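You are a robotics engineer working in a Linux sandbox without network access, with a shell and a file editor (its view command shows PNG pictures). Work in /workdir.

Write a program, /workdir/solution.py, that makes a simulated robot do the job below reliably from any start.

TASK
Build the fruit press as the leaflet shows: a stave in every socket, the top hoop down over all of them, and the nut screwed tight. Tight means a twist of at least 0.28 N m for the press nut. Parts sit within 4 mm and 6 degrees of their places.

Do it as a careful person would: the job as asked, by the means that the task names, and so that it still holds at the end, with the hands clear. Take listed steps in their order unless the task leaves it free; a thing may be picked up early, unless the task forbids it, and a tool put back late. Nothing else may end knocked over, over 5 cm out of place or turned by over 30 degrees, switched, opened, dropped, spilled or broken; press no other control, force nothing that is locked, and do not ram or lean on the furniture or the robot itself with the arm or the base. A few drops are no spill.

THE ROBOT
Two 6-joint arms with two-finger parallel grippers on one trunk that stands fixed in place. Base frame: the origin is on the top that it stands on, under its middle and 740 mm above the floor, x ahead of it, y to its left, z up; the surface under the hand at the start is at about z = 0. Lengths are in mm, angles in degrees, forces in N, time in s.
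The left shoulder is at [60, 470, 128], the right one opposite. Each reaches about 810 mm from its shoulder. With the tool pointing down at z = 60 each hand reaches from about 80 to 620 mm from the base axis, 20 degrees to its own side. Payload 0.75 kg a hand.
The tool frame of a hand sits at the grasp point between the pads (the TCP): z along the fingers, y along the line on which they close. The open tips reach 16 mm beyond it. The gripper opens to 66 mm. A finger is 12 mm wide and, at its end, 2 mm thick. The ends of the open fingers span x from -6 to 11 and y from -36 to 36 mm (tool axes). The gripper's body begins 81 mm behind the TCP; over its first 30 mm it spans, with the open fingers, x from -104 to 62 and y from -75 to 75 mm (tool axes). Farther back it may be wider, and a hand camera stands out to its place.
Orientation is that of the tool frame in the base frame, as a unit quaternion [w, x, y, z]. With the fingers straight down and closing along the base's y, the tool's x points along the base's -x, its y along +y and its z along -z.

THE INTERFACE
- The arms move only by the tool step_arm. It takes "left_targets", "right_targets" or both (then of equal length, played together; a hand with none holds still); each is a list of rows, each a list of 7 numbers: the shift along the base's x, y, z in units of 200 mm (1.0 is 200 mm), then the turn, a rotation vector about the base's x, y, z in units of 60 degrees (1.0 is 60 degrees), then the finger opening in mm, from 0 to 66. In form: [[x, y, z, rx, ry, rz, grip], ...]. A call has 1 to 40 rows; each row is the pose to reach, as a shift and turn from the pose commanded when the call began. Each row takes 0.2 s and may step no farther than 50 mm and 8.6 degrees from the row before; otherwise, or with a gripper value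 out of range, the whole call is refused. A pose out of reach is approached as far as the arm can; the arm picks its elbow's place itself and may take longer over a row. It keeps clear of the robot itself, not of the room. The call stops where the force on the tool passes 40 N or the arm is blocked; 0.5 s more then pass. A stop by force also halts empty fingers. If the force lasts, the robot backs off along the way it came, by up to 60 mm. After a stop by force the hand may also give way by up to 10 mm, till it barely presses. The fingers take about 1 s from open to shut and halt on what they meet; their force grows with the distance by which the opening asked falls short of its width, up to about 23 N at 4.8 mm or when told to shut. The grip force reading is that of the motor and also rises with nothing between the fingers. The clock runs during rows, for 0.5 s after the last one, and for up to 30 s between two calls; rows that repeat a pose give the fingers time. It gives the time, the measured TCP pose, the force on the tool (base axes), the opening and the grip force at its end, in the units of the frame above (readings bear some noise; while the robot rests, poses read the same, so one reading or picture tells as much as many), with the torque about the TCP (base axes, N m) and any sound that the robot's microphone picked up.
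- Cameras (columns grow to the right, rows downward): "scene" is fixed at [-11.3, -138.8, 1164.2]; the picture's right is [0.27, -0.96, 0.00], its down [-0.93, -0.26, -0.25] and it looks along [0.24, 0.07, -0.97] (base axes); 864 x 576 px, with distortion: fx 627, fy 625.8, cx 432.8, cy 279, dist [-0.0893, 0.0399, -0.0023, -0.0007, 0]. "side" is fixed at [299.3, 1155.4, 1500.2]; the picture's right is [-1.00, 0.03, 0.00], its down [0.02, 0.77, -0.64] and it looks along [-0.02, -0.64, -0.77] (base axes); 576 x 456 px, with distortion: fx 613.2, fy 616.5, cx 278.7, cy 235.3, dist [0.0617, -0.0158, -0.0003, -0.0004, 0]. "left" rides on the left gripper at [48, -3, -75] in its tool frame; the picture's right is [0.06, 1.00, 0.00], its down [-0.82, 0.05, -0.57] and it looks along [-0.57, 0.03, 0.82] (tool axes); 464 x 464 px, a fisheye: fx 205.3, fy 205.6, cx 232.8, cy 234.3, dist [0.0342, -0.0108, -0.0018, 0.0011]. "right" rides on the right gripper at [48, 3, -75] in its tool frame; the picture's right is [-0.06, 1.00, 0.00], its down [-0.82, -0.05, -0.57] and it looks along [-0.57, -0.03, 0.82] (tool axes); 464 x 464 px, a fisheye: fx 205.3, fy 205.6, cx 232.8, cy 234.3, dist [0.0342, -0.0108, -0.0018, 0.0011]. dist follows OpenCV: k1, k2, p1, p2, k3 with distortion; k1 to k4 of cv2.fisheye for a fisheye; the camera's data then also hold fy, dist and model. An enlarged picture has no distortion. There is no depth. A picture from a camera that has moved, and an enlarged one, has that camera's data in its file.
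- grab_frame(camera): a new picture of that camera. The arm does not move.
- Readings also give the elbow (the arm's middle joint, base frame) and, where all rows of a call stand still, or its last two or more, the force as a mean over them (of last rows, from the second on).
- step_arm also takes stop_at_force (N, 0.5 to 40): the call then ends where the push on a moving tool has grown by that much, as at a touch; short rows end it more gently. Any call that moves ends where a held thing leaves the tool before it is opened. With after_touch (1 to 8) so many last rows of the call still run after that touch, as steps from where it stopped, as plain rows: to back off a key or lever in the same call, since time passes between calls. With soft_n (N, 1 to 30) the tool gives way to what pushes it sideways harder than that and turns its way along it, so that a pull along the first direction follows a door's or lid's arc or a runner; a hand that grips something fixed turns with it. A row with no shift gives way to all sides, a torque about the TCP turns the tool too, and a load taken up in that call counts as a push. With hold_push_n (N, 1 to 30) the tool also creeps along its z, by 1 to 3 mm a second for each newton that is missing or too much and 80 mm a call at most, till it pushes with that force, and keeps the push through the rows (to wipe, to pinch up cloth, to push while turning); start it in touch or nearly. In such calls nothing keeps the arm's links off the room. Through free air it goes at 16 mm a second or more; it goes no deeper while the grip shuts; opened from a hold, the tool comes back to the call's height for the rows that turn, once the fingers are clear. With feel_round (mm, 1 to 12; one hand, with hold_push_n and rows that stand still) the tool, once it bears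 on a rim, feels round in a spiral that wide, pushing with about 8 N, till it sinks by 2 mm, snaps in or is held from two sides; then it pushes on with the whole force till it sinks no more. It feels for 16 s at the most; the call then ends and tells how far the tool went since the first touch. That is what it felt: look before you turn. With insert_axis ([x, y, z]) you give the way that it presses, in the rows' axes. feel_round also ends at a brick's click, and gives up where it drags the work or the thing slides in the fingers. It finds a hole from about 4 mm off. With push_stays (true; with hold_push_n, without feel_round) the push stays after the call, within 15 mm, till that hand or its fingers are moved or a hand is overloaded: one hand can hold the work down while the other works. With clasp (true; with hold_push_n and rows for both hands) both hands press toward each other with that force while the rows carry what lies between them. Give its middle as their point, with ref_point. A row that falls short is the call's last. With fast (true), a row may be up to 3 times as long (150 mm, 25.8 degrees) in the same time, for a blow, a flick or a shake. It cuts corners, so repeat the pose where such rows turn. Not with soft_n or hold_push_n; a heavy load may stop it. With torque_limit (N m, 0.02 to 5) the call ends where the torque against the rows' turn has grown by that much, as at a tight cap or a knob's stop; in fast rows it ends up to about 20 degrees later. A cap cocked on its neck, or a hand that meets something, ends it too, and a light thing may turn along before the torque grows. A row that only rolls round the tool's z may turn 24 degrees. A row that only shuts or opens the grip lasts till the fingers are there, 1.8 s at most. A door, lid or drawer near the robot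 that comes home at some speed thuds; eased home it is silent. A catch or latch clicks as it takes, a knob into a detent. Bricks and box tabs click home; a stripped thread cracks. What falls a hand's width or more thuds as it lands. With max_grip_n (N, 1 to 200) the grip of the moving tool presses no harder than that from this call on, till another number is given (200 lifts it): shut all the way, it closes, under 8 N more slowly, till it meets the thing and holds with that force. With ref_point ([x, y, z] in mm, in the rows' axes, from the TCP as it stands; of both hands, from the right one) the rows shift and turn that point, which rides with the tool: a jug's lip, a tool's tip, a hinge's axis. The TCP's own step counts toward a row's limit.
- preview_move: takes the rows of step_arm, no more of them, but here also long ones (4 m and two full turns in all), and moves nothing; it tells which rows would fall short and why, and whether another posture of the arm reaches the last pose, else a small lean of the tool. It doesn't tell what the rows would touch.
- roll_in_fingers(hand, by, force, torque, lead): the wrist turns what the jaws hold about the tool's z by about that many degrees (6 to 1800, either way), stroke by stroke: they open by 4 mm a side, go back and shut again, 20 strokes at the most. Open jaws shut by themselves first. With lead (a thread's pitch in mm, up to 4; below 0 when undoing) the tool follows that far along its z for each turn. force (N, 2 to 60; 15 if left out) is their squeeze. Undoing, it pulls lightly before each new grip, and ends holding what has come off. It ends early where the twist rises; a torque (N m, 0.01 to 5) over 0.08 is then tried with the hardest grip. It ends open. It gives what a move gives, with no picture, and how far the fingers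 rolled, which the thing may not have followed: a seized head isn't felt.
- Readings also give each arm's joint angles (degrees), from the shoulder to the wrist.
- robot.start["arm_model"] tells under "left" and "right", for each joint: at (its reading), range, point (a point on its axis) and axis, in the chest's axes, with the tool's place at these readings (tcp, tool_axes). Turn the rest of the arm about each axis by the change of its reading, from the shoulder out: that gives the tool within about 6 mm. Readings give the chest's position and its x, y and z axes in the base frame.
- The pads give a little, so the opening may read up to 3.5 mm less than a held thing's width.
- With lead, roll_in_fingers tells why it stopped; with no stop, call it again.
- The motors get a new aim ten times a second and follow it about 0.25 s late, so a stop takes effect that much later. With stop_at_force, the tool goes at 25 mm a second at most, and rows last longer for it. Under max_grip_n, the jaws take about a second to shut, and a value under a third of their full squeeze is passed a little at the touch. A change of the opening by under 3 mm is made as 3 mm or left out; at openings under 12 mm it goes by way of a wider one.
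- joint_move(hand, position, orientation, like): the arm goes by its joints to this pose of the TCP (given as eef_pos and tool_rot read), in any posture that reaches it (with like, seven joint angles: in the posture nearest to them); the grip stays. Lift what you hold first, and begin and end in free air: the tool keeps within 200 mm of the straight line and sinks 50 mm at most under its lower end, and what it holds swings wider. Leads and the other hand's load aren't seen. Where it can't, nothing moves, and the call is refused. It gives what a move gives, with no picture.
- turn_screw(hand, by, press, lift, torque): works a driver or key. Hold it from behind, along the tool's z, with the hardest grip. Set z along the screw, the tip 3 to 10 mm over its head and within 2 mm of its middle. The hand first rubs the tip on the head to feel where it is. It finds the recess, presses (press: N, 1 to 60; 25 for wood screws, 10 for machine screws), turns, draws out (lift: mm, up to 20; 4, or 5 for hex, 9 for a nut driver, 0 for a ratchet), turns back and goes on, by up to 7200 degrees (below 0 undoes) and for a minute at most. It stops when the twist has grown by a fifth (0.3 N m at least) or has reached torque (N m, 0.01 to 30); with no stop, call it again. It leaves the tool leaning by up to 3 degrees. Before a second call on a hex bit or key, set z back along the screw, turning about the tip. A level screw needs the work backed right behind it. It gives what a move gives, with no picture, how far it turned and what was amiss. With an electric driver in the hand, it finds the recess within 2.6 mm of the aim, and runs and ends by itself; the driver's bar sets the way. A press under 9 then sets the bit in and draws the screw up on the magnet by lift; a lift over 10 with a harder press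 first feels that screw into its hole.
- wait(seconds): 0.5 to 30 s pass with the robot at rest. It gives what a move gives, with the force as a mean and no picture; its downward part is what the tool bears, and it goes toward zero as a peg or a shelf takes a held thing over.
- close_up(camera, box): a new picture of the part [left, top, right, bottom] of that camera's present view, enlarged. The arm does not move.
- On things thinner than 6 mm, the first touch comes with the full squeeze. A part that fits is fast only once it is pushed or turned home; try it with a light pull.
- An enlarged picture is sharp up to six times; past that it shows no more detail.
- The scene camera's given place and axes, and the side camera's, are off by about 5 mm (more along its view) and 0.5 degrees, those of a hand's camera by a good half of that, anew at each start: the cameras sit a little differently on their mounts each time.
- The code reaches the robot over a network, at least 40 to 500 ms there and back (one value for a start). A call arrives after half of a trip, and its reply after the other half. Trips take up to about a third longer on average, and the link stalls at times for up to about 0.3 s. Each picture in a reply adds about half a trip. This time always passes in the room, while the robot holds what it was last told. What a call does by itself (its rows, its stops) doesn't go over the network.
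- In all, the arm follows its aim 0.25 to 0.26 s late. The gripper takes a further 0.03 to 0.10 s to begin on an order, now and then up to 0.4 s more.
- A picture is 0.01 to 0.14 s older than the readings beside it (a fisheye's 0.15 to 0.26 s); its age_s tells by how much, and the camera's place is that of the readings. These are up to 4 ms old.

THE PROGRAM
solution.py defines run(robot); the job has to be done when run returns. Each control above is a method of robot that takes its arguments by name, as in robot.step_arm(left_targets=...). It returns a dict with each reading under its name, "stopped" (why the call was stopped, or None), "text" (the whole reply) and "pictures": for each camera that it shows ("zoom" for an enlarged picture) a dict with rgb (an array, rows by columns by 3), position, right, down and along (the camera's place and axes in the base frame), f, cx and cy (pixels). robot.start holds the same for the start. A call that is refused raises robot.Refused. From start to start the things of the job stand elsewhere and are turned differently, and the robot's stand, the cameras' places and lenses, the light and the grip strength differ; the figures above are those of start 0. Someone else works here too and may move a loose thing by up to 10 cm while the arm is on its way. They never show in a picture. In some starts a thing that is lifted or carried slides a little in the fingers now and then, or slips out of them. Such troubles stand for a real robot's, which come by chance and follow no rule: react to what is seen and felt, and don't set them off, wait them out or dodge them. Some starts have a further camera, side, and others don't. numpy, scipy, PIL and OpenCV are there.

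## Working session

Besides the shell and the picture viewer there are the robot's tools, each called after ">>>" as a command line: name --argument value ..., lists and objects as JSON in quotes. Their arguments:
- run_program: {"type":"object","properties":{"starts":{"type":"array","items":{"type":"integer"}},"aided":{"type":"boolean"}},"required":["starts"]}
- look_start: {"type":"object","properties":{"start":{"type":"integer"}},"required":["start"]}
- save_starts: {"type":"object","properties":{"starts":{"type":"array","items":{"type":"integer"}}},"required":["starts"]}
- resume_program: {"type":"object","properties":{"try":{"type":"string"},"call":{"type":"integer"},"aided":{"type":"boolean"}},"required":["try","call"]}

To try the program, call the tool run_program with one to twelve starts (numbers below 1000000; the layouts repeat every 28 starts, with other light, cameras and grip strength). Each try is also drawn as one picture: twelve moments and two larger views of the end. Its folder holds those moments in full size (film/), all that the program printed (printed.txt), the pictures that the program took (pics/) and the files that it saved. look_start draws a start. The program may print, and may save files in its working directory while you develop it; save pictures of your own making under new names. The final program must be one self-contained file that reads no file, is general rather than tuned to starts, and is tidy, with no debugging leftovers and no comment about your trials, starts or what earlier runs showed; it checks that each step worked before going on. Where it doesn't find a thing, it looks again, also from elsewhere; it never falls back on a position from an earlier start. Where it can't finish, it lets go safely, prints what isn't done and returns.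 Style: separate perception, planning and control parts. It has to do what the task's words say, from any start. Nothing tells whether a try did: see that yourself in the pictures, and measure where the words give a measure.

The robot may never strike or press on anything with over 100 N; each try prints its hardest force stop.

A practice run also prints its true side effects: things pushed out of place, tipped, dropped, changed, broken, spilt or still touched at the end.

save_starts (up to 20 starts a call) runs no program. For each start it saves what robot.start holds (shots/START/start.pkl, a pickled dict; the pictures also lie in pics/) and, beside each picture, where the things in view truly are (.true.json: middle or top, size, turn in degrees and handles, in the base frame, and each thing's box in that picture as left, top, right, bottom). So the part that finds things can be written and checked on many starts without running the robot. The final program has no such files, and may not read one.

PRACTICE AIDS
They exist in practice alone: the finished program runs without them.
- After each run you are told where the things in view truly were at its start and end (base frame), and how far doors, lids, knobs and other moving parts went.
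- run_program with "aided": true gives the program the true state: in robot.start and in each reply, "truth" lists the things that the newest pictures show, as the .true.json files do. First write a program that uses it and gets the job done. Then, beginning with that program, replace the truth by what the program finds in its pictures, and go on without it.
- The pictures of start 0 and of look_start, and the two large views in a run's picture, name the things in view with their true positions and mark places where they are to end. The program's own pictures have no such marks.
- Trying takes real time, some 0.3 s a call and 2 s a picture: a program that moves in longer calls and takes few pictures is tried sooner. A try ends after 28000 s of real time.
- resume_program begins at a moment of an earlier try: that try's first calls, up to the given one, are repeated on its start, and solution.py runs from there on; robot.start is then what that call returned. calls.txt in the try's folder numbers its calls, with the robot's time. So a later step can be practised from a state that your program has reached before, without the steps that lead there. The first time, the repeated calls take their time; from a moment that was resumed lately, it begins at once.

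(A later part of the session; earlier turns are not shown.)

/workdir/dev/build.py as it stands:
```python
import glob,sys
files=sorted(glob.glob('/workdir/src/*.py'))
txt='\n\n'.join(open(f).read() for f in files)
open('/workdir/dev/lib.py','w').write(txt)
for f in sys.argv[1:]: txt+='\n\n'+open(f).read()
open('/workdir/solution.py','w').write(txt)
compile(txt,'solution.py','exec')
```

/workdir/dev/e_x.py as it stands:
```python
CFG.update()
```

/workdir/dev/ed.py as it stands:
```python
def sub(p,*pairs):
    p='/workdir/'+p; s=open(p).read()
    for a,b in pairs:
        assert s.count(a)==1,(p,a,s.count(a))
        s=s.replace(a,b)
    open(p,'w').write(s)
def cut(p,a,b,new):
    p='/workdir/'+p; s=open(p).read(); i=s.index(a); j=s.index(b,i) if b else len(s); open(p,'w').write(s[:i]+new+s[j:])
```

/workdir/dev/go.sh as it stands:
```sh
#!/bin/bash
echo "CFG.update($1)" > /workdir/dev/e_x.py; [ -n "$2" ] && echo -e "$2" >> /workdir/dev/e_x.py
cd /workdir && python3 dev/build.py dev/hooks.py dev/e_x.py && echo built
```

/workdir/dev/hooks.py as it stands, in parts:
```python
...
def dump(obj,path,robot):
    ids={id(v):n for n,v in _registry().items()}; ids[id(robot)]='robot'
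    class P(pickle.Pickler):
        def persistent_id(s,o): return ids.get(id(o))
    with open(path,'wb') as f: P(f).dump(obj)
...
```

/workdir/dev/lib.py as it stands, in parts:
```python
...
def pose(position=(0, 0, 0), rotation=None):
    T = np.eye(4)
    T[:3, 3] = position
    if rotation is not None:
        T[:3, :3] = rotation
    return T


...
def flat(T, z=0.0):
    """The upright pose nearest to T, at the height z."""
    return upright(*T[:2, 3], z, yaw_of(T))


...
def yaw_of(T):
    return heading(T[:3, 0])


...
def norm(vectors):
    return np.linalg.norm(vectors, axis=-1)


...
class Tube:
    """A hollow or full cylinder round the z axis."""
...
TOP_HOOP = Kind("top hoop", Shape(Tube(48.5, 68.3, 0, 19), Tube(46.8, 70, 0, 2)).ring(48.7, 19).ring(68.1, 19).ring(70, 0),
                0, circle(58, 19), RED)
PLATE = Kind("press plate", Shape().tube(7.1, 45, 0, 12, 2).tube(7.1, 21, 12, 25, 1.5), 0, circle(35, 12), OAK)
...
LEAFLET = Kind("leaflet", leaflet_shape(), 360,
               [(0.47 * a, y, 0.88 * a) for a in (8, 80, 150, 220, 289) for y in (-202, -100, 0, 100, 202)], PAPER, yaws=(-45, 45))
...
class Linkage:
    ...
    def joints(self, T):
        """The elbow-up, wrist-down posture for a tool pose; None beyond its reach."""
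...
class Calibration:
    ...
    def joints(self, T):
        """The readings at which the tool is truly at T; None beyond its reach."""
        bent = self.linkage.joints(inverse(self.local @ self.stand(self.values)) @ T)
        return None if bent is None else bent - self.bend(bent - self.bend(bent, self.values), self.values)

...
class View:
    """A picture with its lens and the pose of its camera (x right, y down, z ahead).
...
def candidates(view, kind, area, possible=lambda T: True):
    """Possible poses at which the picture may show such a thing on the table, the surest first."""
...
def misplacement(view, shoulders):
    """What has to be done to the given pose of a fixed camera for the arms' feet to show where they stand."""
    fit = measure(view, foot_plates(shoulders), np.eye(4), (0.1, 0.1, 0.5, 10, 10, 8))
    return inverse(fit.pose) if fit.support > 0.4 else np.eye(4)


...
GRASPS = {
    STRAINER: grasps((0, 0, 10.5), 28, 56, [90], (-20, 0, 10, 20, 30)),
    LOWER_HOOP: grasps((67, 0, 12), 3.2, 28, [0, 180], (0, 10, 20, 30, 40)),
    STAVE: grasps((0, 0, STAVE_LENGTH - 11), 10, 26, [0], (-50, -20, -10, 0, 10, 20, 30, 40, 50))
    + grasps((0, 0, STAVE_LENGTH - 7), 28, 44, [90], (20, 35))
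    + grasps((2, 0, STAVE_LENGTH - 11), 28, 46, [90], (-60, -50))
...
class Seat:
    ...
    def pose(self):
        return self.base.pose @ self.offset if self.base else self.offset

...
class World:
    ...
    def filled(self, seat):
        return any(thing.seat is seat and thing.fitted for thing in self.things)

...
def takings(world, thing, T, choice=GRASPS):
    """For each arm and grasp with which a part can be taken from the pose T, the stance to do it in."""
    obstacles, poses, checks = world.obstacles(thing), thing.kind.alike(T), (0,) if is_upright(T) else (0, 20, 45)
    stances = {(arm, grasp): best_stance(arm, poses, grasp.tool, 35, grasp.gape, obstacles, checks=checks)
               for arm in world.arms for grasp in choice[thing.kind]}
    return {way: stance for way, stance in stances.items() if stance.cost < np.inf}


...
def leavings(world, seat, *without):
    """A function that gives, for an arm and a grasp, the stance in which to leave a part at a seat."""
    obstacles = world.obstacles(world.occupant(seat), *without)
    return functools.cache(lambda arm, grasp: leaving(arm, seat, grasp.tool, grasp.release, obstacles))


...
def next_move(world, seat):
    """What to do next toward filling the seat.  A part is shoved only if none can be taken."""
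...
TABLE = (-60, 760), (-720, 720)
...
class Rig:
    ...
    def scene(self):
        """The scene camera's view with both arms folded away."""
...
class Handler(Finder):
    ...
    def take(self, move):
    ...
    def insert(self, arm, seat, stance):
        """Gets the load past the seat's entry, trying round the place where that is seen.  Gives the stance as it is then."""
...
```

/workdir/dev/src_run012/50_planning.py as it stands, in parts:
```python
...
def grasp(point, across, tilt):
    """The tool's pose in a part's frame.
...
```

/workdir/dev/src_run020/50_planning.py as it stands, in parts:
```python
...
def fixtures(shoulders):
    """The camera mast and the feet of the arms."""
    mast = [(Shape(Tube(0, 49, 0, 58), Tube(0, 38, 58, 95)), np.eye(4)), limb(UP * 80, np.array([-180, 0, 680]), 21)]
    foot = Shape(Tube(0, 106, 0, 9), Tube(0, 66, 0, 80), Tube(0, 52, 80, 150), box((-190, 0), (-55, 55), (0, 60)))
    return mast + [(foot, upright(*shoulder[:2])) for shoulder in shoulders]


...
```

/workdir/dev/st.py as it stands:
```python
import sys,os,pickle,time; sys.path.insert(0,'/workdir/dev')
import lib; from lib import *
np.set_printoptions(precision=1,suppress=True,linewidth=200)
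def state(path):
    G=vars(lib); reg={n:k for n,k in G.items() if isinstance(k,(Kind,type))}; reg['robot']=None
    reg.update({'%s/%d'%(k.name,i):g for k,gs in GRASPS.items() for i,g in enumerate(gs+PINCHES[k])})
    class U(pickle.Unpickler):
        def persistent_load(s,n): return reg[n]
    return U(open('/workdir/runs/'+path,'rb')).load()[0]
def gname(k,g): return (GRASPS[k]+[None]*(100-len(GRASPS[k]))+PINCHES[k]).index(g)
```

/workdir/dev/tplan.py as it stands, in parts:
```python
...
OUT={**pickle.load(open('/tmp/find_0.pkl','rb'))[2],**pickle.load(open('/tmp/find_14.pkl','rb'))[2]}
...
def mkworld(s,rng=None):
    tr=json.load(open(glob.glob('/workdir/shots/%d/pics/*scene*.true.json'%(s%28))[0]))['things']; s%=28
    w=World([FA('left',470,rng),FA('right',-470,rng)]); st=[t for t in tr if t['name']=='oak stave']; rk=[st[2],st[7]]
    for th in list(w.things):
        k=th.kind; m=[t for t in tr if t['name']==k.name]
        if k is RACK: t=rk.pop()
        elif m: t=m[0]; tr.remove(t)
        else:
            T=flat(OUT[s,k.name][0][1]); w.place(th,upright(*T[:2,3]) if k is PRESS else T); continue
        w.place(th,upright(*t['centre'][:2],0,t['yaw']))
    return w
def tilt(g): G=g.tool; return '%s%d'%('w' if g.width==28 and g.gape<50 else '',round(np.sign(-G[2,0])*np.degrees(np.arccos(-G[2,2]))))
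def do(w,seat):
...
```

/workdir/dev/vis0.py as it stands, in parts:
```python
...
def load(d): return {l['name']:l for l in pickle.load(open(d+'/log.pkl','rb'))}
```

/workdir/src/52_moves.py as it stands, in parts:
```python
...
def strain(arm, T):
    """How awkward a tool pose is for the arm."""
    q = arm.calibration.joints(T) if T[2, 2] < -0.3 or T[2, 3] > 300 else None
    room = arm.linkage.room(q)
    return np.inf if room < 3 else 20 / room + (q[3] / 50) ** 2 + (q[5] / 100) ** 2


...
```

```bash
cd /workdir && ls /tmp/find_*.pkl; cat > /tmp/e3.py <<'EOF'
import sys; sys.path.insert(0,'/workdir/dev')
from ed import *
sub('src/50_planning.py',("Tube(0, 52, 80, 150)","Tube(0, 78, 80, 170)"),
('''"""The camera mast and the feet of the arms."""''','''"""The camera mast and the feet of the arms, with the room that the shoulders turn in."""'''))
EOF
python3 /tmp/e3.py; python3 dev/build.py; cat > /tmp/m.py <<'EOF'
import sys,glob; sys.path.insert(0,'/workdir/dev')
from st import *
for f in ['021_start29/state_520.pkl','021_start32/state_542.pkl']+[f[14:] for f in sorted(glob.glob('/workdir/runs/021_start31/state_5*'))]:
    b=state(f); w=b.world; w.fixed=fixtures([a.linkage.shoulder for a in w.arms])
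    seat=next((s for step in w.steps for s in step if not w.filled(s)),None)
    try:
        m=next_move(w,seat); T=m.take.pose@m.grasp.tool
        print(f,seat.kind.name,m.thing.pose[:3,3],m.arm.hand,gname(seat.kind,m.grasp),m.cost,m.seat is seat,m.arm.calibration.joints(T))
    except Exception as e: print(f,repr(e))
EOF
OMP_NUM_THREADS=1 python3 /tmp/m.py; sed -n 557,575p runs/021_start31/log.txt | cut -c1-220; cd dev; (OMP_NUM_THREADS=1 timeout 500 python3 tplan.py $(seq 28 41) > /tmp/p1.txt 2>&1 &); OMP_NUM_THREADS=1 timeout 500 python3 tplan.py $(seq 42 55) > /tmp/p2.txt; sleep 5; cat /tmp/p1.txt /tmp/p2.txt | cut -c1-330
```

```text
/tmp/find_0.pkl
/tmp/find_14.pkl
021_start29/state_520.pkl press block [  61.4 -274.5    0. ] right 8 9.22012145261737 True [133.5 -19.  160.4 -49.2  54.1 129.4]
021_start32/state_542.pkl press nut [129.5 314.3   0. ] left 5 4.656097242256477 True [-48.2 -15.  154.9 -23.   46.9 125.7]
021_start31/state_525.pkl press nut [304.9 421.    0. ] left 4 3.0062035611390376 True [-19.9  -7.1 144.2  15.9  39.1 -71.9]
021_start31/state_551.pkl AttributeError("'NoneType' object has no attribute 'kind'")
MOVE washer left grasp 3 cost 2.4 drop 6  from [449.1  76.7   0. ] to [  0.   0. 158.] (0.2s)
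  go r [-120.9 -446.3  279.3] lean 5.5 w48.2 c486 t1010 +1 
  go l [191.8  98.3  68.8] lean 10.1 w17.9 c487 t1017 +1 
  grip l [193.5  99.5  68.7] lean 10.1 w62.4 c488 t1018 +1 
    #174 WASHER 0.00 n0 [ 0.  0.  0. -0.  0.  0.]
    #175 WASHER 0.02 n2 [  0.1   0.    0.    7.9 -56.1   5.6]
SETBACK the washer is not seen where it should be c490 advance/take/approach/close_in/locate
  go l [-121.9  482.4  287. ] lean 5.5 w62.4 c491 t1027 +1 
    #176 EMPTY_RACK 0.92 n349 [ 2.   0.  -0.1 -6.6 -1.4 -6.4]
    #177 EMPTY_RACK 0.92 n347 [  1.6   0.2  -0.   -5.2  -1.8 -10.2]
    #178 NUT 0.96 n278 [-0.2  0.1  0.   0.   0.  -4.7]
CHECKPOINT call 495
   #179 candidates washer [(433, -14, 0), (739, 507, 0), (740, 496, 0), (658, -598, 0), (425, 713, 0)] 0.9s
    #180 WASHER 0.98 n166 [-0.1  0.1  0.   1.1 -0.5 -3.4]
  FOUND washer [433.7 -14.9   0. ] yaw 0 lean 0
MOVE washer right grasp 3 cost 2.4 drop 6  from [433.7 -14.9   0. ] to [  0.   0. 158.] (0.3s)
  go r [175.8   0.2  68.8] lean 10.1 w48.2 c498 t1042 +1 
  grip r [179.7  -2.9  68.6] lean 10.1 w62.2 c499 t1043 +1 
    #181 WASHER 0.97 n158 [-0.   0.4  0.   3.8 -0.4 -1.3]
28 |di R20:6d60 |ho L30:5d5 |st Lw20:3, R40:6, L10:2, L10:2, L10:2 |st L10:3, L0:2, L0:2, L10:2, L10:2 |ho R10:2 |pl L10:4d60 |bl L10:4d24 |bl R30:8 |wa L10:2d6 |nu L10:2 23s
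29 |di L30:5d12 |ho L30:5d5 |st R20:3, R20:4, L10:2, L10:1, L10:1 |st L10:3, L0:2, L0:2, L10:2, L10:2 |ho R10:2 |pl L10:5d60 |bl R20:5d30 |bl R30:8 |wa L10:2d6 |nu L10:2 24s
30 |di R10:5d66 |ho L30:5d5 |st R30:4, R30:4d5, L20:3, L10:2, L10:2 |st L30:5, L20:3, L0:2, L10:2, L10:2 |ho R0:2 |pl R10:5d60 |bl R10:4d24 |bl R20:6 |wa R20:3d6 |nu L20:5 23s
31 |di R10:5d66 |ho L30:5d5 |st R30:4, R30:4d5, L20:3, L10:2, L10:2 |st R30:5, L10:3, L0:2, L0:2, L10:2 |ho R0:2 |pl R10:4d60 |bl R10:4d24 |bl R0:3 |wa L20:3d6 |nu L20:4 26s
32 |di R20:8d60 |ho L30:5d5 |st Lw35:5d2, R40:5, L20:4, L10:2, L10:2 |st L30:5, L20:3, L0:2, L10:2, L10:2 |ho R0:2 |pl R10:5d60 |bl R10:4d24 |bl R20:5 |wa R10:3d6 |nu L20:5 22s
33 |di R0:4d66 |ho L30:5d5 |st R10:2, R10:2, R10:2, R10:2, R10:2 |st R30:5, R30:5d5, R30:4d5, R30:4, R30:4d5 |ho R0:2 |pl R0:4d60 |bl R0:3d18 |bl R0:3 |wa R20:3d6 |nu L10:2 R10:2 31s
34 |di L10:4d66 |ho L30:6d5 |st Lw20:3, L10:3, L10:2, L0:2, L0:2 |st L10:2, L0:2, L0:2, L0:2, L0:2 |ho R20:4 |pl R30:8d72 |bl R40:9d42 |bl SHOVE r [67.  5.  0.]:4 L0:4 |wa L10:2d6 |nu L0:2 30s
35 |di R30:5d12 |ho L30:5d5 |st R10:2, R10:2, R20:3, L10:2, L10:2 |st L30:6, L20:3, L0:2, L10:2, L10:2 |ho R10:2 |pl R10:4d60 |bl R10:4d24 |bl R10:5 |wa L20:3d6 |nu L20:4 21s
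36 |di R0:4d66 |ho L30:5d5 |st R20:3, R20:3, R20:3, L20:3, L10:2 |st R30:5, L30:4, L0:3, L20:3, L10:2 |ho R0:2 |pl R0:4d60 |bl R0:3d18 |bl R0:3 |wa L20:5d6 |nu L20:6 27s
37 |di R10:5d66 |ho L30:6d5 |st R10:2, R10:2, R10:2, R10:2, R10:2 |st R40:6, R40:8d10, Lw35:6d12, Lw35:7d12, L30:6d5 |ho R0:1 |pl R0:4d60 |bl R0:3d18 |bl R0:2 |wa R20:3d6 |nu L0:2 R10:2 26s
38 |di R0:4d66 |ho L30:5d5 |st R30:4, R30:4, R30:5d5, L20:3, L20:3 |st R40:6, Lw20:5d12, L30:4, L10:3, R40:8d10 |ho R0:2 |pl R0:4d60 |bl R10:3d24 |bl R0:2 |wa R10:2d6 |nu L30:7 25s
39 |di L30:4d12 |ho L30:6d5 |st Lw35:5d2, R40:6, L20:4, L10:2, L10:2 |st L30:5, L20:3, L0:2, L10:2, L10:2 |ho R0:2 |pl R10:5d60 |bl R20:4d30 |bl R20:5 |wa L20:5d6 |nu R20:3 20s
40 |di R10:5d66 |ho L30:6d5 |st Lw35:5d2, R30:5d5, L20:3, L10:2, L10:2 |st L30:5, L10:3, L0:2, L0:2, L10:2 |ho R0:2 |pl R10:4d60 |bl R10:4d24 |bl R20:4 |wa R10:3d6 |nu L20:4 24s
41 |di L0:4d66 |ho L30:5d5 |st Lw20:2, L0:3, L0:2, L0:2, L10:2 |st L0:2, L0:2, L0:2, L0:2, L0:2 |ho R20:4 |pl L10:4d60 |bl L10:4d24 |bl R0:2 L10:2 |wa L0:2d6 |nu L0:2 29s
42 |di L10:4d66 |ho L30:5d5 |st Lw20:3, R40:6, L10:2, L10:2, L10:2 |st L20:3, L0:2, L0:2, L10:2, L10:2 |ho R10:2 |pl R20:6d66 |bl R20:6d30 |bl R-40:9d6 |wa L10:2d6 |nu L10:3 23s
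43 |di L30:4d12 |ho L30:5d5 |st Rw20:5, R10:4, R20:3, L20:3, L10:2 |st R40:6, L20:4, L10:3, L20:3, L10:3 |ho R0:2 |pl FAIL |bl R10:3d24 |bl R10:3 |wa L20:5d6 |nu L30:4 56s
44 |di L10:4d66 |ho L30:6d5 |st L0:2, L0:2, L0:2, L0:2, L0:2 |st L0:2, L0:2, L0:2, L0:2, L10:2 |ho L40:6 |pl R0:1 L10:4d60 |bl L0:4d18 |bl L30:5 |wa L0:2d6 |nu L0:2 36s
45 |di R0:4d66 |ho L30:5d5 |st L10:2, R10:2, R10:2, R10:2, R10:3 |st R40:6, L30:4, L0:3, L20:3, L10:3 |ho R0:2 |pl R10:4d60 |bl R0:3d18 |bl R20:4 |wa R20:3d6 |nu L30:7 32s
46 |di L10:4d66 |ho L30:5d5 |st Lw20:3, Lw20:6d12, L10:2, L0:2, L10:2 |st L10:3, L0:2, L0:2, L10:2, L10:2 |ho R10:2 |pl R20:7d66 |bl R20:6d30 |bl R40:9 |wa L10:2d6 |nu L10:2 25s
47 |di L30:5d12 |ho L30:6d5 |st Lw20:3, L10:2, L0:2, L10:2, L10:1 |st L0:2, L10:2, L0:2, L10:2, L10:2 |ho R10:2 |pl L10:4d60 |bl L0:3d18 |bl R40:9 |wa L0:2d6 |nu L0:2 22s
48 |di R10:5d66 |ho L30:5d5 |st R30:4, R30:6d5, L20:3, L10:2, L10:2 |st L30:5, L10:3, L0:2, L0:2, L10:2 |ho R0:2 |pl R10:5d60 |bl R10:4d24 |bl R20:4 |wa L10:4d6 |nu L20:4 24s
49 |di L30:5d12 |ho L30:5d5 |st Lw20:3, Lw20:6d12, L10:2, L0:2, L10:2 |st L10:3, L0:2, L0:2, L10:2, L10:2 |ho FAIL |pl FAIL |bl R20:7d18 |bl R40:9 |wa L10:2d6 |nu L10:2 101s
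50 |di R30:6d12 |ho L30:6d5 |st Lw20:3, R40:6, L10:2, L10:2, L10:2 |st L10:3, L0:2, L0:2, L10:2, L10:2 |ho R10:2 |pl L10:4d60 |bl R-20:9d30 |bl SHOVE l [ 18. -65.   0.]:5 R40:8 |wa L10:2d6 |nu L10:2 32s
51 |di R0:4d66 |ho L30:5d5 |st L20:3, R10:3, R20:3, R20:3, R30:4d5 |st R40:6, Lw20:5d12, L30:5, L20:4, L20:3 |ho R0:2 |pl R10:4d60 |bl R10:3d24 |bl R0:2 |wa R30:5d6 |nu L-30:8 23s
52 |di L10:4d66 |ho L30:6d5 |st L0:2, L0:2, L0:2, L0:2, L0:2 |st L0:2, L0:2, L0:2, L0:2, L10:2 |ho R30:6 |pl L10:5d60 |bl L0:3d18 |bl R0:2 L10:2 |wa L-15:6d6 |nu L0:2 24s
53 |di L30:5d12 |ho L30:5d5 |st Lw20:3, Lw20:6d12, L10:2, L10:2, L10:2 |st L10:3, L0:2, L0:2, L10:2, L10:2 |ho R10:2 |pl R20:6d66 |bl R20:7d30 |bl R-40:10d6 |wa L10:2d6 |nu L10:2 20s
54 |di R0:4d66 |ho L30:5d5 |st L20:3, R10:3, R10:2, R10:2, R20:2 |st R40:6, Lw20:5d12, L30:5, L20:4, L20:3 |ho R0:2 |pl R0:6d60 |bl R0:3d18 |bl R0:3 |wa L30:6d6 |nu L30:6 22s
55 |di L30:5d12 |ho L30:6d5 |st Lw20:2, Lw20:6d12, L10:2, L10:2, L10:2 |st L10:2, L0:2, L0:2, L10:2, L10:2 |ho R10:2 |pl R20:6d66 |bl R20:6d30 |bl R0:1 L10:3 |wa L10:3d6 |nu L10:2 20s
```

```bash
cd /workdir && cp dev/src_run020/50_planning.py src/50_planning.py && cat > /tmp/e3.py <<'EOF'
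import sys; sys.path.insert(0,'/workdir/dev')
from ed import *
sub('src/52_moves.py',("20 / room + (q[3] / 50) ** 2 + (q[5] / 100) ** 2","20 / room + max(0, q[2] - 152) / 2 + (q[3] / 50) ** 2 + (q[5] / 100) ** 2"),
('''"""How awkward a tool pose is for the arm."""''','''"""How awkward a tool pose is for the arm.  A sharply bent elbow brings the hand up against the shoulder."""'''))
EOF
python3 /tmp/e3.py; python3 dev/build.py; OMP_NUM_THREADS=1 python3 /tmp/m.py; cd dev; (OMP_NUM_THREADS=1 timeout 500 python3 tplan.py $(seq 28 41) > /tmp/p1.txt 2>&1 &); OMP_NUM_THREADS=1 timeout 500 python3 tplan.py $(seq 42 55) > /tmp/p2.txt; sleep 5; cat /tmp/p1.txt /tmp/p2.txt | sed 's/|st.*|ho/|ho/' | cut -c1-330
```

```text
021_start29/state_520.pkl press block [  61.4 -274.5    0. ] right 0 9.260288628550029 True [ 70.1   8.3 130.5  22.1  78.8  17.9]
021_start32/state_542.pkl press nut [129.5 314.3   0. ] left 5 4.8578172414059635 True [ -92.6  -11.6  151.9   26.8   50.3 -134.4]
021_start31/state_525.pkl press nut [304.9 421.    0. ] left 4 3.0062035611390376 True [-19.9  -7.1 144.2  15.9  39.1 -71.9]
021_start31/state_551.pkl AttributeError("'NoneType' object has no attribute 'kind'")
28 |di R20:6d60 |ho L30:5d5 |ho R10:2 |pl L10:4d60 |bl L10:4d24 |bl R30:8 |wa L10:2d6 |nu L10:2 20s
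29 |di L30:5d12 |ho L30:5d5 |ho R10:2 |pl L10:5d60 |bl R20:5d30 |bl R-30:9 |wa L10:3d6 |nu L10:2 21s
30 |di R10:5d66 |ho L30:5d5 |ho R0:2 |pl R10:5d60 |bl R10:4d24 |bl R20:6 |wa R20:3d6 |nu L20:5 23s
31 |di R10:5d66 |ho L30:5d5 |ho R0:2 |pl R10:4d60 |bl R10:4d24 |bl R0:3 |wa L20:3d6 |nu L20:4 26s
32 |di R20:8d60 |ho L30:5d5 |ho R0:2 |pl R10:5d60 |bl R10:5d24 |bl R-20:6 |wa R10:3d6 |nu L20:5 21s
33 |di R0:4d66 |ho L30:5d5 |ho R0:2 |pl R0:4d60 |bl R0:3d18 |bl R0:3 |wa R20:3d6 |nu L10:2 R10:2 32s
34 |di L10:4d66 |ho L30:6d5 |ho R20:4 |pl R30:8d72 |bl R40:9d42 |bl SHOVE r [67.  5.  0.]:4 L0:4 |wa L10:2d6 |nu L0:2 28s
35 |di R30:5d12 |ho L30:5d5 |ho R10:2 |pl R10:4d60 |bl R10:4d24 |bl R10:5 |wa L20:3d6 |nu L20:5 21s
36 |di R0:4d66 |ho L30:5d5 |ho R0:2 |pl R0:4d60 |bl R0:3d18 |bl R0:3 |wa L20:5d6 |nu L20:6 33s
37 |di R10:5d66 |ho L30:6d5 |ho R0:1 |pl R0:4d60 |bl R0:3d18 |bl R0:2 |wa R20:3d6 |nu L0:2 R10:2 32s
38 |di R0:4d66 |ho L30:5d5 |ho R0:2 |pl R0:4d60 |bl R10:3d24 |bl R0:2 |wa R10:2d6 |nu L-30:8 27s
39 |di L30:4d12 |ho L30:6d5 |ho R0:2 |pl R10:5d60 |bl R20:4d30 |bl R20:5 |wa L20:5d6 |nu R20:3 23s
40 |di R10:6d66 |ho L30:6d5 |ho R0:2 |pl R10:4d60 |bl R10:4d24 |bl R20:4 |wa R10:3d6 |nu L20:4 27s
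41 |di L0:4d66 |ho L30:5d5 |ho R20:4 |pl L10:4d60 |bl L10:4d24 |bl R0:2 L10:2 |wa L0:2d6 |nu L0:3 27s
42 |di L10:4d66 |ho L30:5d5 |ho R10:2 |pl R20:6d66 |bl R20:6d30 |bl R-40:9d6 |wa L10:2d6 |nu L10:3 25s
43 |di L30:4d12 |ho L30:5d5 |ho R0:2 |pl FAIL |bl R10:3d24 |bl R0:3 |wa L20:5d6 |nu L30:4 55s
44 |di L10:4d66 |ho L30:6d5 |ho L40:6 |pl R0:1 L10:4d60 |bl L0:4d18 |bl L30:5 |wa L0:2d6 |nu L0:3 36s
45 |di R0:4d66 |ho L30:5d5 |ho R0:2 |pl R10:4d60 |bl R0:3d18 |bl R20:4 |wa R20:3d6 |nu L30:7 32s
46 |di L10:4d66 |ho L30:5d5 |ho R10:2 |pl R20:7d66 |bl R20:6d30 |bl R40:9 |wa L10:2d6 |nu L10:2 24s
47 |di L30:5d12 |ho L30:6d5 |ho R10:2 |pl L10:4d60 |bl L0:3d18 |bl R40:9 |wa L-15:5d6 |nu L0:2 25s
48 |di R10:5d66 |ho L30:5d5 |ho R0:2 |pl R10:5d60 |bl R10:4d24 |bl R20:4 |wa L20:5d6 |nu L20:4 26s
49 |di L30:5d12 |ho L30:5d5 |ho FAIL |pl FAIL |bl R20:7d18 |bl R40:9 |wa L10:2d6 |nu L10:2 103s
50 |di R30:6d12 |ho L30:6d5 |ho R10:2 |pl L10:4d60 |bl R-20:9d30 |bl SHOVE l [ 18. -65.   0.]:5 R40:8 |wa L10:2d6 |nu L0:5 33s
51 |di R0:4d66 |ho L30:5d5 |ho R0:2 |pl R10:4d60 |bl R10:3d24 |bl R0:2 |wa R30:5d6 |nu L-30:8 25s
52 |di L10:4d66 |ho L30:6d5 |ho R30:6 |pl L10:5d60 |bl L0:3d18 |bl R0:2 L10:2 |wa L-15:5d6 |nu L0:2 26s
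53 |di L30:5d12 |ho L30:5d5 |ho R10:2 |pl R20:6d66 |bl R20:7d30 |bl R-40:10d6 |wa L10:3d6 |nu L10:2 20s
54 |di R0:4d66 |ho L30:5d5 |ho R0:2 |pl R0:6d60 |bl R0:3d18 |bl R0:3 |wa L30:6d6 |nu L30:6 26s
55 |di L30:5d12 |ho L30:6d5 |ho R10:2 |pl R20:6d66 |bl R20:6d30 |bl R0:1 L10:3 |wa L10:3d6 |nu L10:2 25s
```

```bash
cd /workdir/dev && cat > /tmp/f.py <<'EOF'
import sys; sys.path.insert(0,'/workdir/dev')
from tplan import *
for s,kind in ((43,PLATE),(49,TOP_HOOP)):
  for seed in (None,s):
    w=mkworld(s,None if seed is None else np.random.default_rng(s))
    for step in w.steps:
        if step[0].kind is kind: break
        for seat in step:
            th=next(t for t in w.things if t.kind is seat.kind and not t.fitted); th.seat=seat; th.pose=seat.pose; th.fitted=True
    seat=step[0]; th=next(t for t in w.things if t.kind is kind)
    print(s,seed,kind.name,th.pose[:3,3],'press',w.press.pose[:3,3],[ (t.kind.name,t.pose[:2,3].round()) for t in w.things if not t.seat and t is not th and norm((t.pose-th.pose)[:3,3])<260])
    tk=takings(w,th,th.pose); lv=leavings(w,seat)
    print('  takes',[(a.hand[0],tilt(g),round(st.cost,1)) for (a,g),st in tk.items()])
    print('  leaves',[(a.hand[0],tilt(g),round(lv(a,g).cost,1)) for a in w.arms for g in GRASPS[kind] if lv(a,g).cost<np.inf])
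    print('  ',do(w,seat))
EOF
OMP_NUM_THREADS=1 timeout 550 python3 /tmp/f.py
```

```text
43 None press plate [ 453. -306.    0.] press [318.49 -56.54   0.  ] [('leaflet', array([ 548., -343.])), ('press block', array([ 260., -383.]))]
  takes []
  leaves [('l', '-20', np.float64(8.4)), ('l', '20', np.float64(7.7)), ('l', '30', np.float64(3.6)), ('r', '-20', np.float64(4.7)), ('r', '0', np.float64(3.6)), ('r', '10', np.float64(3.1)), ('r', '20', np.float64(3.3)), ('r', '30', np.float64(4.0))]
    FAIL
43 43 press plate [ 453. -306.    0.] press [318.49 -56.54   0.  ] [('leaflet', array([ 548., -343.])), ('press block', array([ 260., -383.]))]
  takes []
  leaves [('l', '-20', np.float64(8.0)), ('l', '20', np.float64(6.7)), ('l', '30', np.float64(3.6)), ('r', '-20', np.float64(4.7)), ('r', '0', np.float64(3.5)), ('r', '10', np.float64(3.0)), ('r', '20', np.float64(3.3)), ('r', '30', np.float64(4.1))]
    FAIL
49 None top hoop [ 401. -428.    0.] press [322.09  29.86   0.  ] [('leaflet', array([ 538., -360.])), ('press block', array([ 221., -413.]))]
  takes []
  leaves [('l', '0', np.float64(0.7)), ('l', '10', np.float64(0.5)), ('l', '20', np.float64(0.4)), ('l', '30', np.float64(0.6)), ('l', '40', np.float64(1.3)), ('l', '0', np.float64(0.7)), ('l', '10', np.float64(0.5)), ('l', '20', np.float64(0.4)), ('l', '30', np.float64(0.6)), ('l', '40', np.float64(1.3)), ('r', '0', np.float64(1.5)), ('r', '10', np.float64(1.0)), ('r', '20', np.float64(0.6)), ('r', '30', np.float64(0.6)), ('r', '40', np.float64(1.0)), ('r', '0', np.float64(1.5)), ('r', '10', np.float64(1.0)), ('r', '20', np.float64(0.6)), ('r', '30', np.float64(0.5)), ('r', '40', np.float64(1.0))]
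    FAIL
49 49 top hoop [ 401. -428.    0.] press [322.09  29.86   0.  ] [('leaflet', array([ 538., -360.])), ('press block', array([ 221., -413.]))]
  takes []
  leaves [('l', '0', np.float64(0.7)), ('l', '10', np.float64(0.5)), ('l', '20', np.float64(0.4)), ('l', '30', np.float64(0.6)), ('l', '40', np.float64(1.2)), ('l', '0', np.float64(0.7)), ('l', '10', np.float64(0.5)), ('l', '20', np.float64(0.4)), ('l', '30', np.float64(0.6)), ('l', '40', np.float64(1.3)), ('r', '0', np.float64(1.5)), ('r', '10', np.float64(1.0)), ('r', '20', np.float64(0.6)), ('r', '30', np.float64(0.5)), ('r', '40', np.float64(1.0)), ('r', '0', np.float64(1.5)), ('r', '10', np.float64(1.0)), ('r', '20', np.float64(0.6)), ('r', '30', np.float64(0.5)), ('r', '40', np.float64(1.0))]
    FAIL
```

```bash
cd /workdir/dev && cat > /tmp/f2.py <<'EOF'
import sys; sys.path.insert(0,'/workdir/dev')
from tplan import *
for s in range(28):
    w=mkworld(s); l=next(t for t in w.things if t.kind is LEAFLET); print(s,l.pose[:3,3],round(yaw_of(l.pose)),[round(float(x[0]),2) if np.isscalar(x[0]) else x[0] for x in OUT[s,'leaflet']])
EOF
OMP_NUM_THREADS=1 timeout 550 python3 /tmp/f2.py; python3 -c "
import cv2,glob,numpy as np
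a=[cv2.imread(glob.glob('/workdir/shots/%d/pics/*scene.png'%s)[0]) for s in (15,21)]
cv2.imwrite('/workdir/v/a.png',np.vstack(a))"
```

```text
0 [ 533.92 -294.12    0.  ] -2 [0.88, 0.78, 0.6, 0.46]
1 [ 526.13 -310.61    0.  ] -4 [0.98, 0.49, 0.47, 0.44]
2 [ 519.53 -321.06    0.  ] 1 [0.93, 0.67, 0.47, 0.35]
3 [ 664.79 -375.66    0.  ] 174 [0.8, 0.77, 0.6, 0.43]
4 [ 608.63 -367.72    0.  ] 179 [0.57, 0.29, 0.28, 0.24]
5 [ 534.87 -443.66    0.  ] -3 [0.91, 0.43, 0.32, 0.28]
6 [ 501.05 -266.76    0.  ] -1 [0.81, 0.54, 0.52, 0.3]
7 [ 593.65 -399.38    0.  ] -180 [0.7, 0.58, 0.52, 0.5]
8 [ 463.12 -370.4     0.  ] 1 [0.84, 0.49, 0.41, 0.39]
9 [ 558.39 -372.64    0.  ] 6 [0.92, 0.74, 0.45, 0.39]
10 [ 547.21 -409.52    0.  ] 0 [0.94, 0.76, 0.47, 0.35]
11 [ 589.35 -279.83    0.  ] -1 [0.84, 0.63, 0.47, 0.44]
12 [ 701.34 -341.28    0.  ] -176 [0.59, 0.5, 0.42, 0.39]
13 [ 467.56 -274.61    0.  ] 7 [0.85, 0.53, 0.32, 0.31]
14 [ 552.4  -312.02    0.  ] -3 [0.97, 0.61, 0.56, 0.43]
15 [ 547.54 -343.16    0.  ] -176 [0.65, 0.59, 0.56, 0.47]
16 [ 549.63 -104.69    0.  ] 0 [0.89, 0.49, 0.48, 0.41]
17 [ 576.65 -459.94    0.  ] 177 [0.64, 0.47, 0.41, 0.33]
18 [ 530.32 -254.14    0.  ] -2 [0.97, 0.51, 0.44, 0.38]
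19 [ 754.04 -168.38    0.  ] -169 [0.98, 0.97, 0.69, 0.47]
20 [ 762.61 -320.84    0.  ] 172 [0.66, 0.63, 0.62, 0.52]
21 [ 537.69 -360.06    0.  ] -178 [0.66, 0.38, 0.38, 0.32]
22 [ 543.26 -294.31    0.  ] -6 [0.96, 0.66, 0.58, 0.46]
23 [ 543.13 -310.74    0.  ] 5 [0.84, 0.41, 0.37, 0.36]
24 [ 545.44 -191.82    0.  ] -2 [1.0, 0.76, 0.52, 0.41]
25 [ 488.86 -266.43    0.  ] -3 [0.92, 0.79, 0.49, 0.39]
26 [ 689.34 -370.34    0.  ] 175 [0.6, 0.56, 0.48, 0.4]
27 [ 518.29 -261.2     0.  ] 2 [0.84, 0.44, 0.3, 0.3]
```

View /workdir/v/a.png

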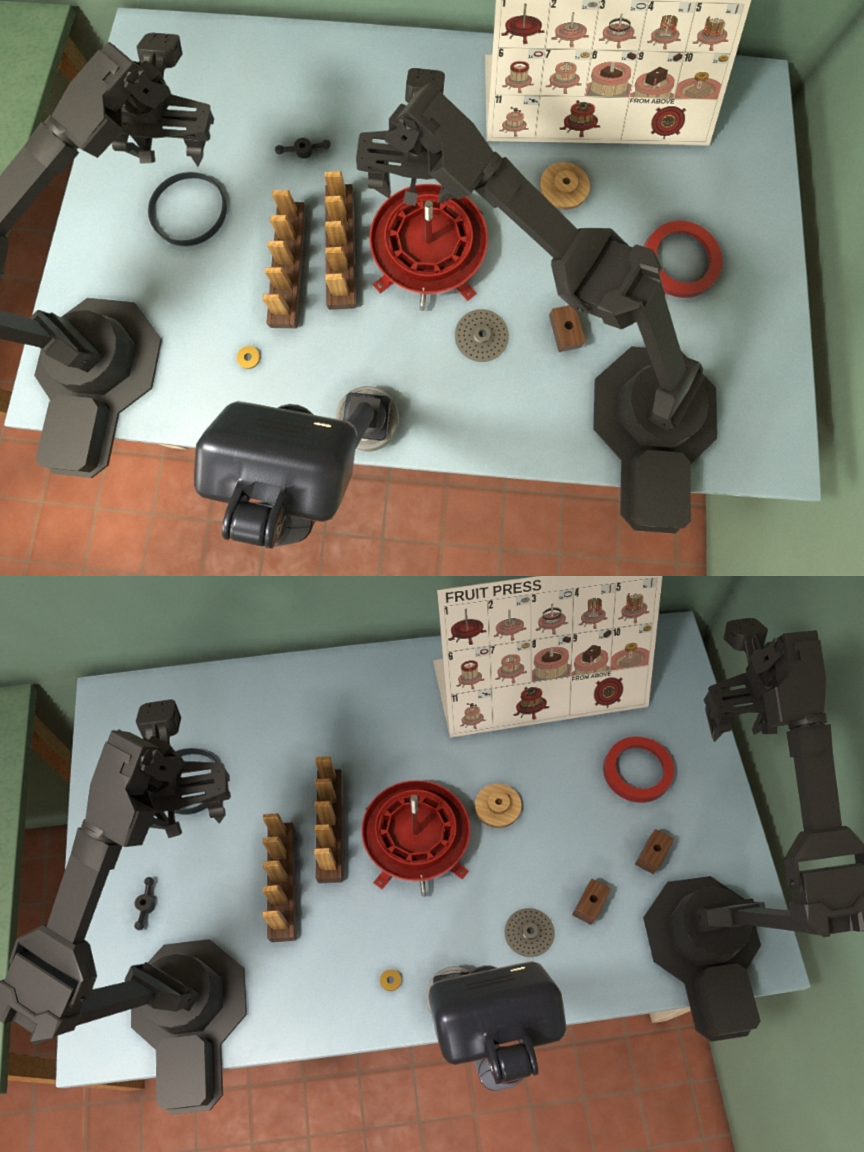

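```bash
cd /workdir/dev && cat tsurvey.py | head -40; cat > /tmp/f3.py <<'EOF'
import sys; sys.path.insert(0,'/workdir/dev')
from lib import *; import pickle
R={}
for s in range(28):
    st=pickle.load(open('/workdir/shots/%d/start.pkl'%s,'rb')); v=View(st['pictures']['scene'])
    v.camera=misplacement(v,[np.array([60,470,128.]),np.array([60,-470,128.])])@v.camera
    c=candidates(v,LEAFLET,TABLE); R[s]=flat(c[0]); print(s,c[0][:3,3].round(),round(yaw_of(c[0])),end=' | ',flush=True)
pickle.dump(R,open('/workdir/dev/leaflets.pkl','wb'))
EOF
OMP_NUM_THREADS=1 timeout 550 python3 /tmp/f3.py; python3 - <<'EOF'
import sys; sys.path.insert(0,'/workdir/dev')
from ed import *
sub('dev/tplan.py',("T=flat(OUT[s,k.name][0][1]);","T=pickle.load(open('/workdir/dev/leaflets.pkl','rb'))[s] if k is LEAFLET else flat(OUT[s,k.name][0][1]);"))
EOF
(OMP_NUM_THREADS=1 timeout 400 python3 tplan.py 31 32 35 40 > /tmp/p1.txt 2>&1 &); OMP_NUM_THREADS=1 timeout 400 python3 tplan.py 43 45 49 54 > /tmp/p2.txt; sleep 5; echo; cat /tmp/p1.txt /tmp/p2.txt | sed 's/|st.*|ho/|ho/' | cut -c1-330
```

```text
from fitgeo import *; import pickle,json,glob,time
def fake_enlarge(view):
    def enlarge(points):
        l,t,r,b=view.box_round(points); k=view.size[0]/(r-l)
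        v=View(dict(right=view.camera[:3,0],down=view.camera[:3,1],along=view.camera[:3,2],position=view.eye,rgb=view.image,f=view.focal[0]*k,cx=(view.centre[0]-l)*k,cy=(view.centre[1]-t)*k))
        k=min(k,2.0); v.focal=np.array([view.focal[0]*k]*2); v.centre=(view.centre-(l,t))*k; w,h=int((r-l)*k),int((b-t)*k); v.size=np.array([w,h])
        px=np.stack(np.meshgrid(np.arange(w),np.arange(h)),-1); v.image=view.sample(view.pixels(carry(v.camera,v.rays(px)*100)))
        v.table=view.table; v.screens=view.screens; return v
    return enlarge
class R:
    def __init__(s,st): s.start=st
for s in map(int,sys.argv[1:] if __name__=='__main__' else []):
    st=pickle.load(open('/workdir/shots/%d/start.pkl'%s,'rb')); rig=Finder(R(st)); v=View(st['pictures']['scene']); t0=time.time(); v.camera=misplacement(v,[a.linkage.shoulder for a in rig.arms])@v.camera
    tr=json.load(open(glob.glob('/workdir/shots/%d/pics/*scene*.true.json'%s)[0]))['things']; line='%2d'%s
    for th in list(rig.world.things):
        v.closer=fake_enlarge(v); rig.spot(th,v,TABLE)
        if th.pose is None: line+=' MISS:'+th.kind.name; continue
        m=[t for t in tr if t['name']==(th.kind.name if th.kind is not EMPTY_RACK else 'oak stave')]
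        if m:
            d=min(norm(np.array(t['centre'][:2])-th.pose[:2,3]) for t in m)
            if d>6: line+=' WRONG:%s(%.0f)'%(th.kind.name,d)
        else: line+=' %s %s %.0f'%(th.kind.name,th.pose[:2,3].round(),yaw_of(th.pose))
    print(line,'%.0fs'%(time.time()-t0),flush=True)
0 [ 532. -285.    9.] -2 | 1 [ 531. -307.   -0.] -4 | 2 [ 508. -321.    0.] 1 | 3 [ 489. -348.   10.] -6 | 4 [ 501. -383.    0.] -2 | 5 [ 528. -439.    2.] -3 | 6 [ 490. -269.    4.] -1 | 7 [ 505. -390.   -1.] 0 | 8 [ 481. -362.    7.] 1 | 9 [ 541. -358.    8.] 8 | 10 [ 547. -406.    6.] 0 | 11 [ 556. -291.    4.] -2 | 12 [ 614. -362.    1.] 5 | 13 [ 476. -282.   -2.] 8 | 14 [ 540. -312.   12.] -4 | 15 [ 549. -368.   -5.] 5 | 16 [ 542. -119.    7.] 0 | 17 [ 409. -419.    2.] -2 | 18 [ 524. -259.    2.] -2 | 19 [ 458. -225.   10.] 11 | 20 [ 534. -238.   -2.] -7 | 21 [ 533. -274.   -2.] 3 | 22 [ 544. -302.    7.] -6 | 23 [ 531. -301.    7.] 6 | 24 [ 539. -196.    7.] -2 | 25 [ 477. -265.    8.] -3 | 26 [ 525. -354.   -3.] 4 | 27 [ 520. -271.    1.] 2 | 
31 |di R10:5d66 |ho L30:5d5 |ho R0:2 |pl R10:4d60 |bl R10:4d24 |bl R0:3 |wa L20:3d6 |nu L20:4 30s
32 |di R20:8d60 |ho L30:5d5 |ho R0:2 |pl R10:5d60 |bl R10:5d24 |bl R-20:6 |wa R10:3d6 |nu L20:5 24s
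35 |di R30:4d12 |ho L30:5d5 |ho R0:2 |pl R10:4d60 |bl R10:4d24 |bl R10:5 |wa L20:3d6 |nu L20:5 24s
40 |di R10:6d66 |ho L30:6d5 |ho R0:2 |pl R10:4d60 |bl R10:4d24 |bl R20:4 |wa R10:3d6 |nu L20:4 27s
43 |di L30:4d12 |ho L30:5d5 |ho R0:2 |pl R10:4d60 |bl R10:3d24 |bl R0:3 |wa L20:5d6 |nu L30:4 32s
45 |di R0:4d66 |ho L30:5d5 |ho R0:2 |pl R10:4d60 |bl R0:3d18 |bl R20:4 |wa R20:3d6 |nu L30:7 35s
49 |di L30:5d12 |ho L30:5d5 |ho R10:2 |pl R20:6d66 |bl R20:7d30 |bl R40:9 |wa L10:2d6 |nu L10:2 22s
54 |di R0:4d66 |ho L30:5d5 |ho R0:2 |pl R0:6d60 |bl R0:3d18 |bl R0:3 |wa L30:6d6 |nu L30:6 32s
```

```bash
cd /workdir && grep -A1 CHECKPOINT runs/021_start31/log.txt | grep -v '^--' | paste - - | cut -c1-60; grep -A1 CHECKPOINT runs/021_start32/log.txt | grep -v '^--' | paste - - | cut -c1-60 | head -8
```

```text
CHECKPOINT call 40	MOVE strainer disc right grasp 2 cost 4.5
CHECKPOINT call 91	MOVE lower hoop left grasp 3 cost 5.4 dro
CHECKPOINT call 118	MOVE stave right grasp 6 cost 3.4 drop 0
CHECKPOINT call 150	MOVE stave right grasp 6 cost 4.0 drop 0
CHECKPOINT call 179	MOVE stave left grasp 4 cost 2.6 drop 0 
CHECKPOINT call 221	MOVE stave left grasp 3 cost 1.7 drop 0 
CHECKPOINT call 245	MOVE stave left grasp 4 cost 1.6 drop 0 
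CHECKPOINT call 272	MOVE stave left grasp 5 cost 5.0 drop 0 
CHECKPOINT call 300	MOVE stave left grasp 3 cost 2.2 drop 0 
CHECKPOINT call 321	MOVE stave left grasp 4 cost 2.1 drop 0 
CHECKPOINT call 343	MOVE stave left grasp 3 cost 1.9 drop 0 
CHECKPOINT call 368	MOVE stave left grasp 4 cost 1.8 drop 0 
CHECKPOINT call 393	MOVE top hoop right grasp 5 cost 1.7 dro
CHECKPOINT call 416	MOVE press plate right grasp 2 cost 4.4 
CHECKPOINT call 442	MOVE press block right grasp 5 cost 3.4 
CHECKPOINT call 466	MOVE press block right grasp 5 cost 3.3 
CHECKPOINT call 485	MOVE washer left grasp 3 cost 2.4 drop 6
CHECKPOINT call 495	   #179 candidates washer [(433, -14, 0)
CHECKPOINT call 525	MOVE press nut left grasp 4 cost 3.0 dro
CHECKPOINT call 551	  go l [-127.3  483.   285.4] lean 5.5 w
CHECKPOINT call 40	MOVE strainer disc left grasp 4 cost 5.2 
CHECKPOINT call 106	MOVE lower hoop left grasp 3 cost 5.2 dr
CHECKPOINT call 132	MOVE stave right grasp 6 cost 4.7 drop 0
CHECKPOINT call 158	MOVE stave right grasp 7 cost 5.8 drop 0
CHECKPOINT call 182	MOVE stave left grasp 5 cost 3.4 drop 0 
CHECKPOINT call 213	MOVE stave left grasp 4 cost 2.0 drop 0 
CHECKPOINT call 235	MOVE stave left grasp 4 cost 2.0 drop 0 
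CHECKPOINT call 256	MOVE stave left grasp 6 cost 5.3 drop 0 
```

```bash
cd /workdir && dev/go.sh "p=1,seed=2,restore='021_start31/state_393.pkl'"
```

```text
built
```

>>> resume_program --try "021_start31" --call 393

```text
start 31: the program ran to its end; ended at 2001 s after 500 calls; force stops 0; side effects: fp washer was dropped, not set down; fp plate was dropped, not set down; fp top was dropped, not set down; fp block0 was dropped, not set down; picture: runs/022_start31/film.png
truly, at the start (base frame, mm): strainer disc middle [148.0, -193.0, 8.0], turned -100.0 degrees; lower hoop middle [450.0, 446.0, 10.0], turned -84.0 degrees; top hoop middle [301.0, -502.0, 10.0], turned 42.0 degrees; oak stave middle [78.0, 151.0, 61.0], turned -7.0 degrees; oak stave middle [123.0, 146.0, 61.0], turned -7.0 degrees; oak stave middle [167.0, 140.0, 61.0], turned -7.0 degrees; oak stave middle [212.0, 135.0, 61.0], turned -7.0 degrees; oak stave middle [257.0, 130.0, 61.0], turned -7.0 degrees; oak stave middle [199.0, 246.0, 61.0], turned 5.0 degrees; oak stave middle [244.0, 250.0, 61.0], turned 5.0 degrees; oak stave middle [289.0, 255.0, 61.0], turned 5.0 degrees; oak stave middle [333.0, 259.0, 61.0], turned 5.0 degrees; oak stave middle [378.0, 263.0, 61.0], turned 5.0 degrees; press plate middle [353.0, -231.0, 13.0], turned -2.0 degrees; press block middle [61.0, -321.0, 20.0], turned -87.0 degrees; press block middle [193.0, -292.0, 20.0], turned 166.0 degrees
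truly, at the end (base frame, mm): strainer disc middle [260.0, -20.0, 48.0], turned -115.0 degrees; lower hoop middle [259.0, -20.0, 72.0], turned -82.0 degrees; top hoop middle [260.0, -20.0, 144.0], turned 52.0 degrees; oak stave middle [318.0, -20.0, 95.0], turned 0.0 degrees; oak stave middle [307.0, -55.0, 95.0], turned -36.0 degrees; oak stave middle [278.0, -75.0, 95.0], turned -72.0 degrees; oak stave middle [307.0, 14.0, 95.0], turned 36.0 degrees; oak stave middle [242.0, -76.0, 95.0], turned 72.0 degrees; oak stave middle [278.0, 35.0, 95.0], turned 72.0 degrees; oak stave middle [242.0, 35.0, 95.0], turned 108.0 degrees; oak stave middle [213.0, -54.0, 95.0], turned 36.0 degrees; oak stave middle [213.0, 14.0, 95.0], turned -36.0 degrees; oak stave middle [202.0, -20.0, 95.0], turned 0.0 degrees; press plate middle [260.0, -19.0, 68.0], turned 23.0 degrees; press block middle [262.0, -19.0, 138.0], turned -180.0 degrees; press block middle [259.0, -20.0, 99.0], turned 91.0 degrees
Setback: injected drop
Setback: injected drop
Setback: injected drop
Setback: the press block is not seen where it should be
Setback: injected drop
Setback: injected drop
Setback: injected drop
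[]
```

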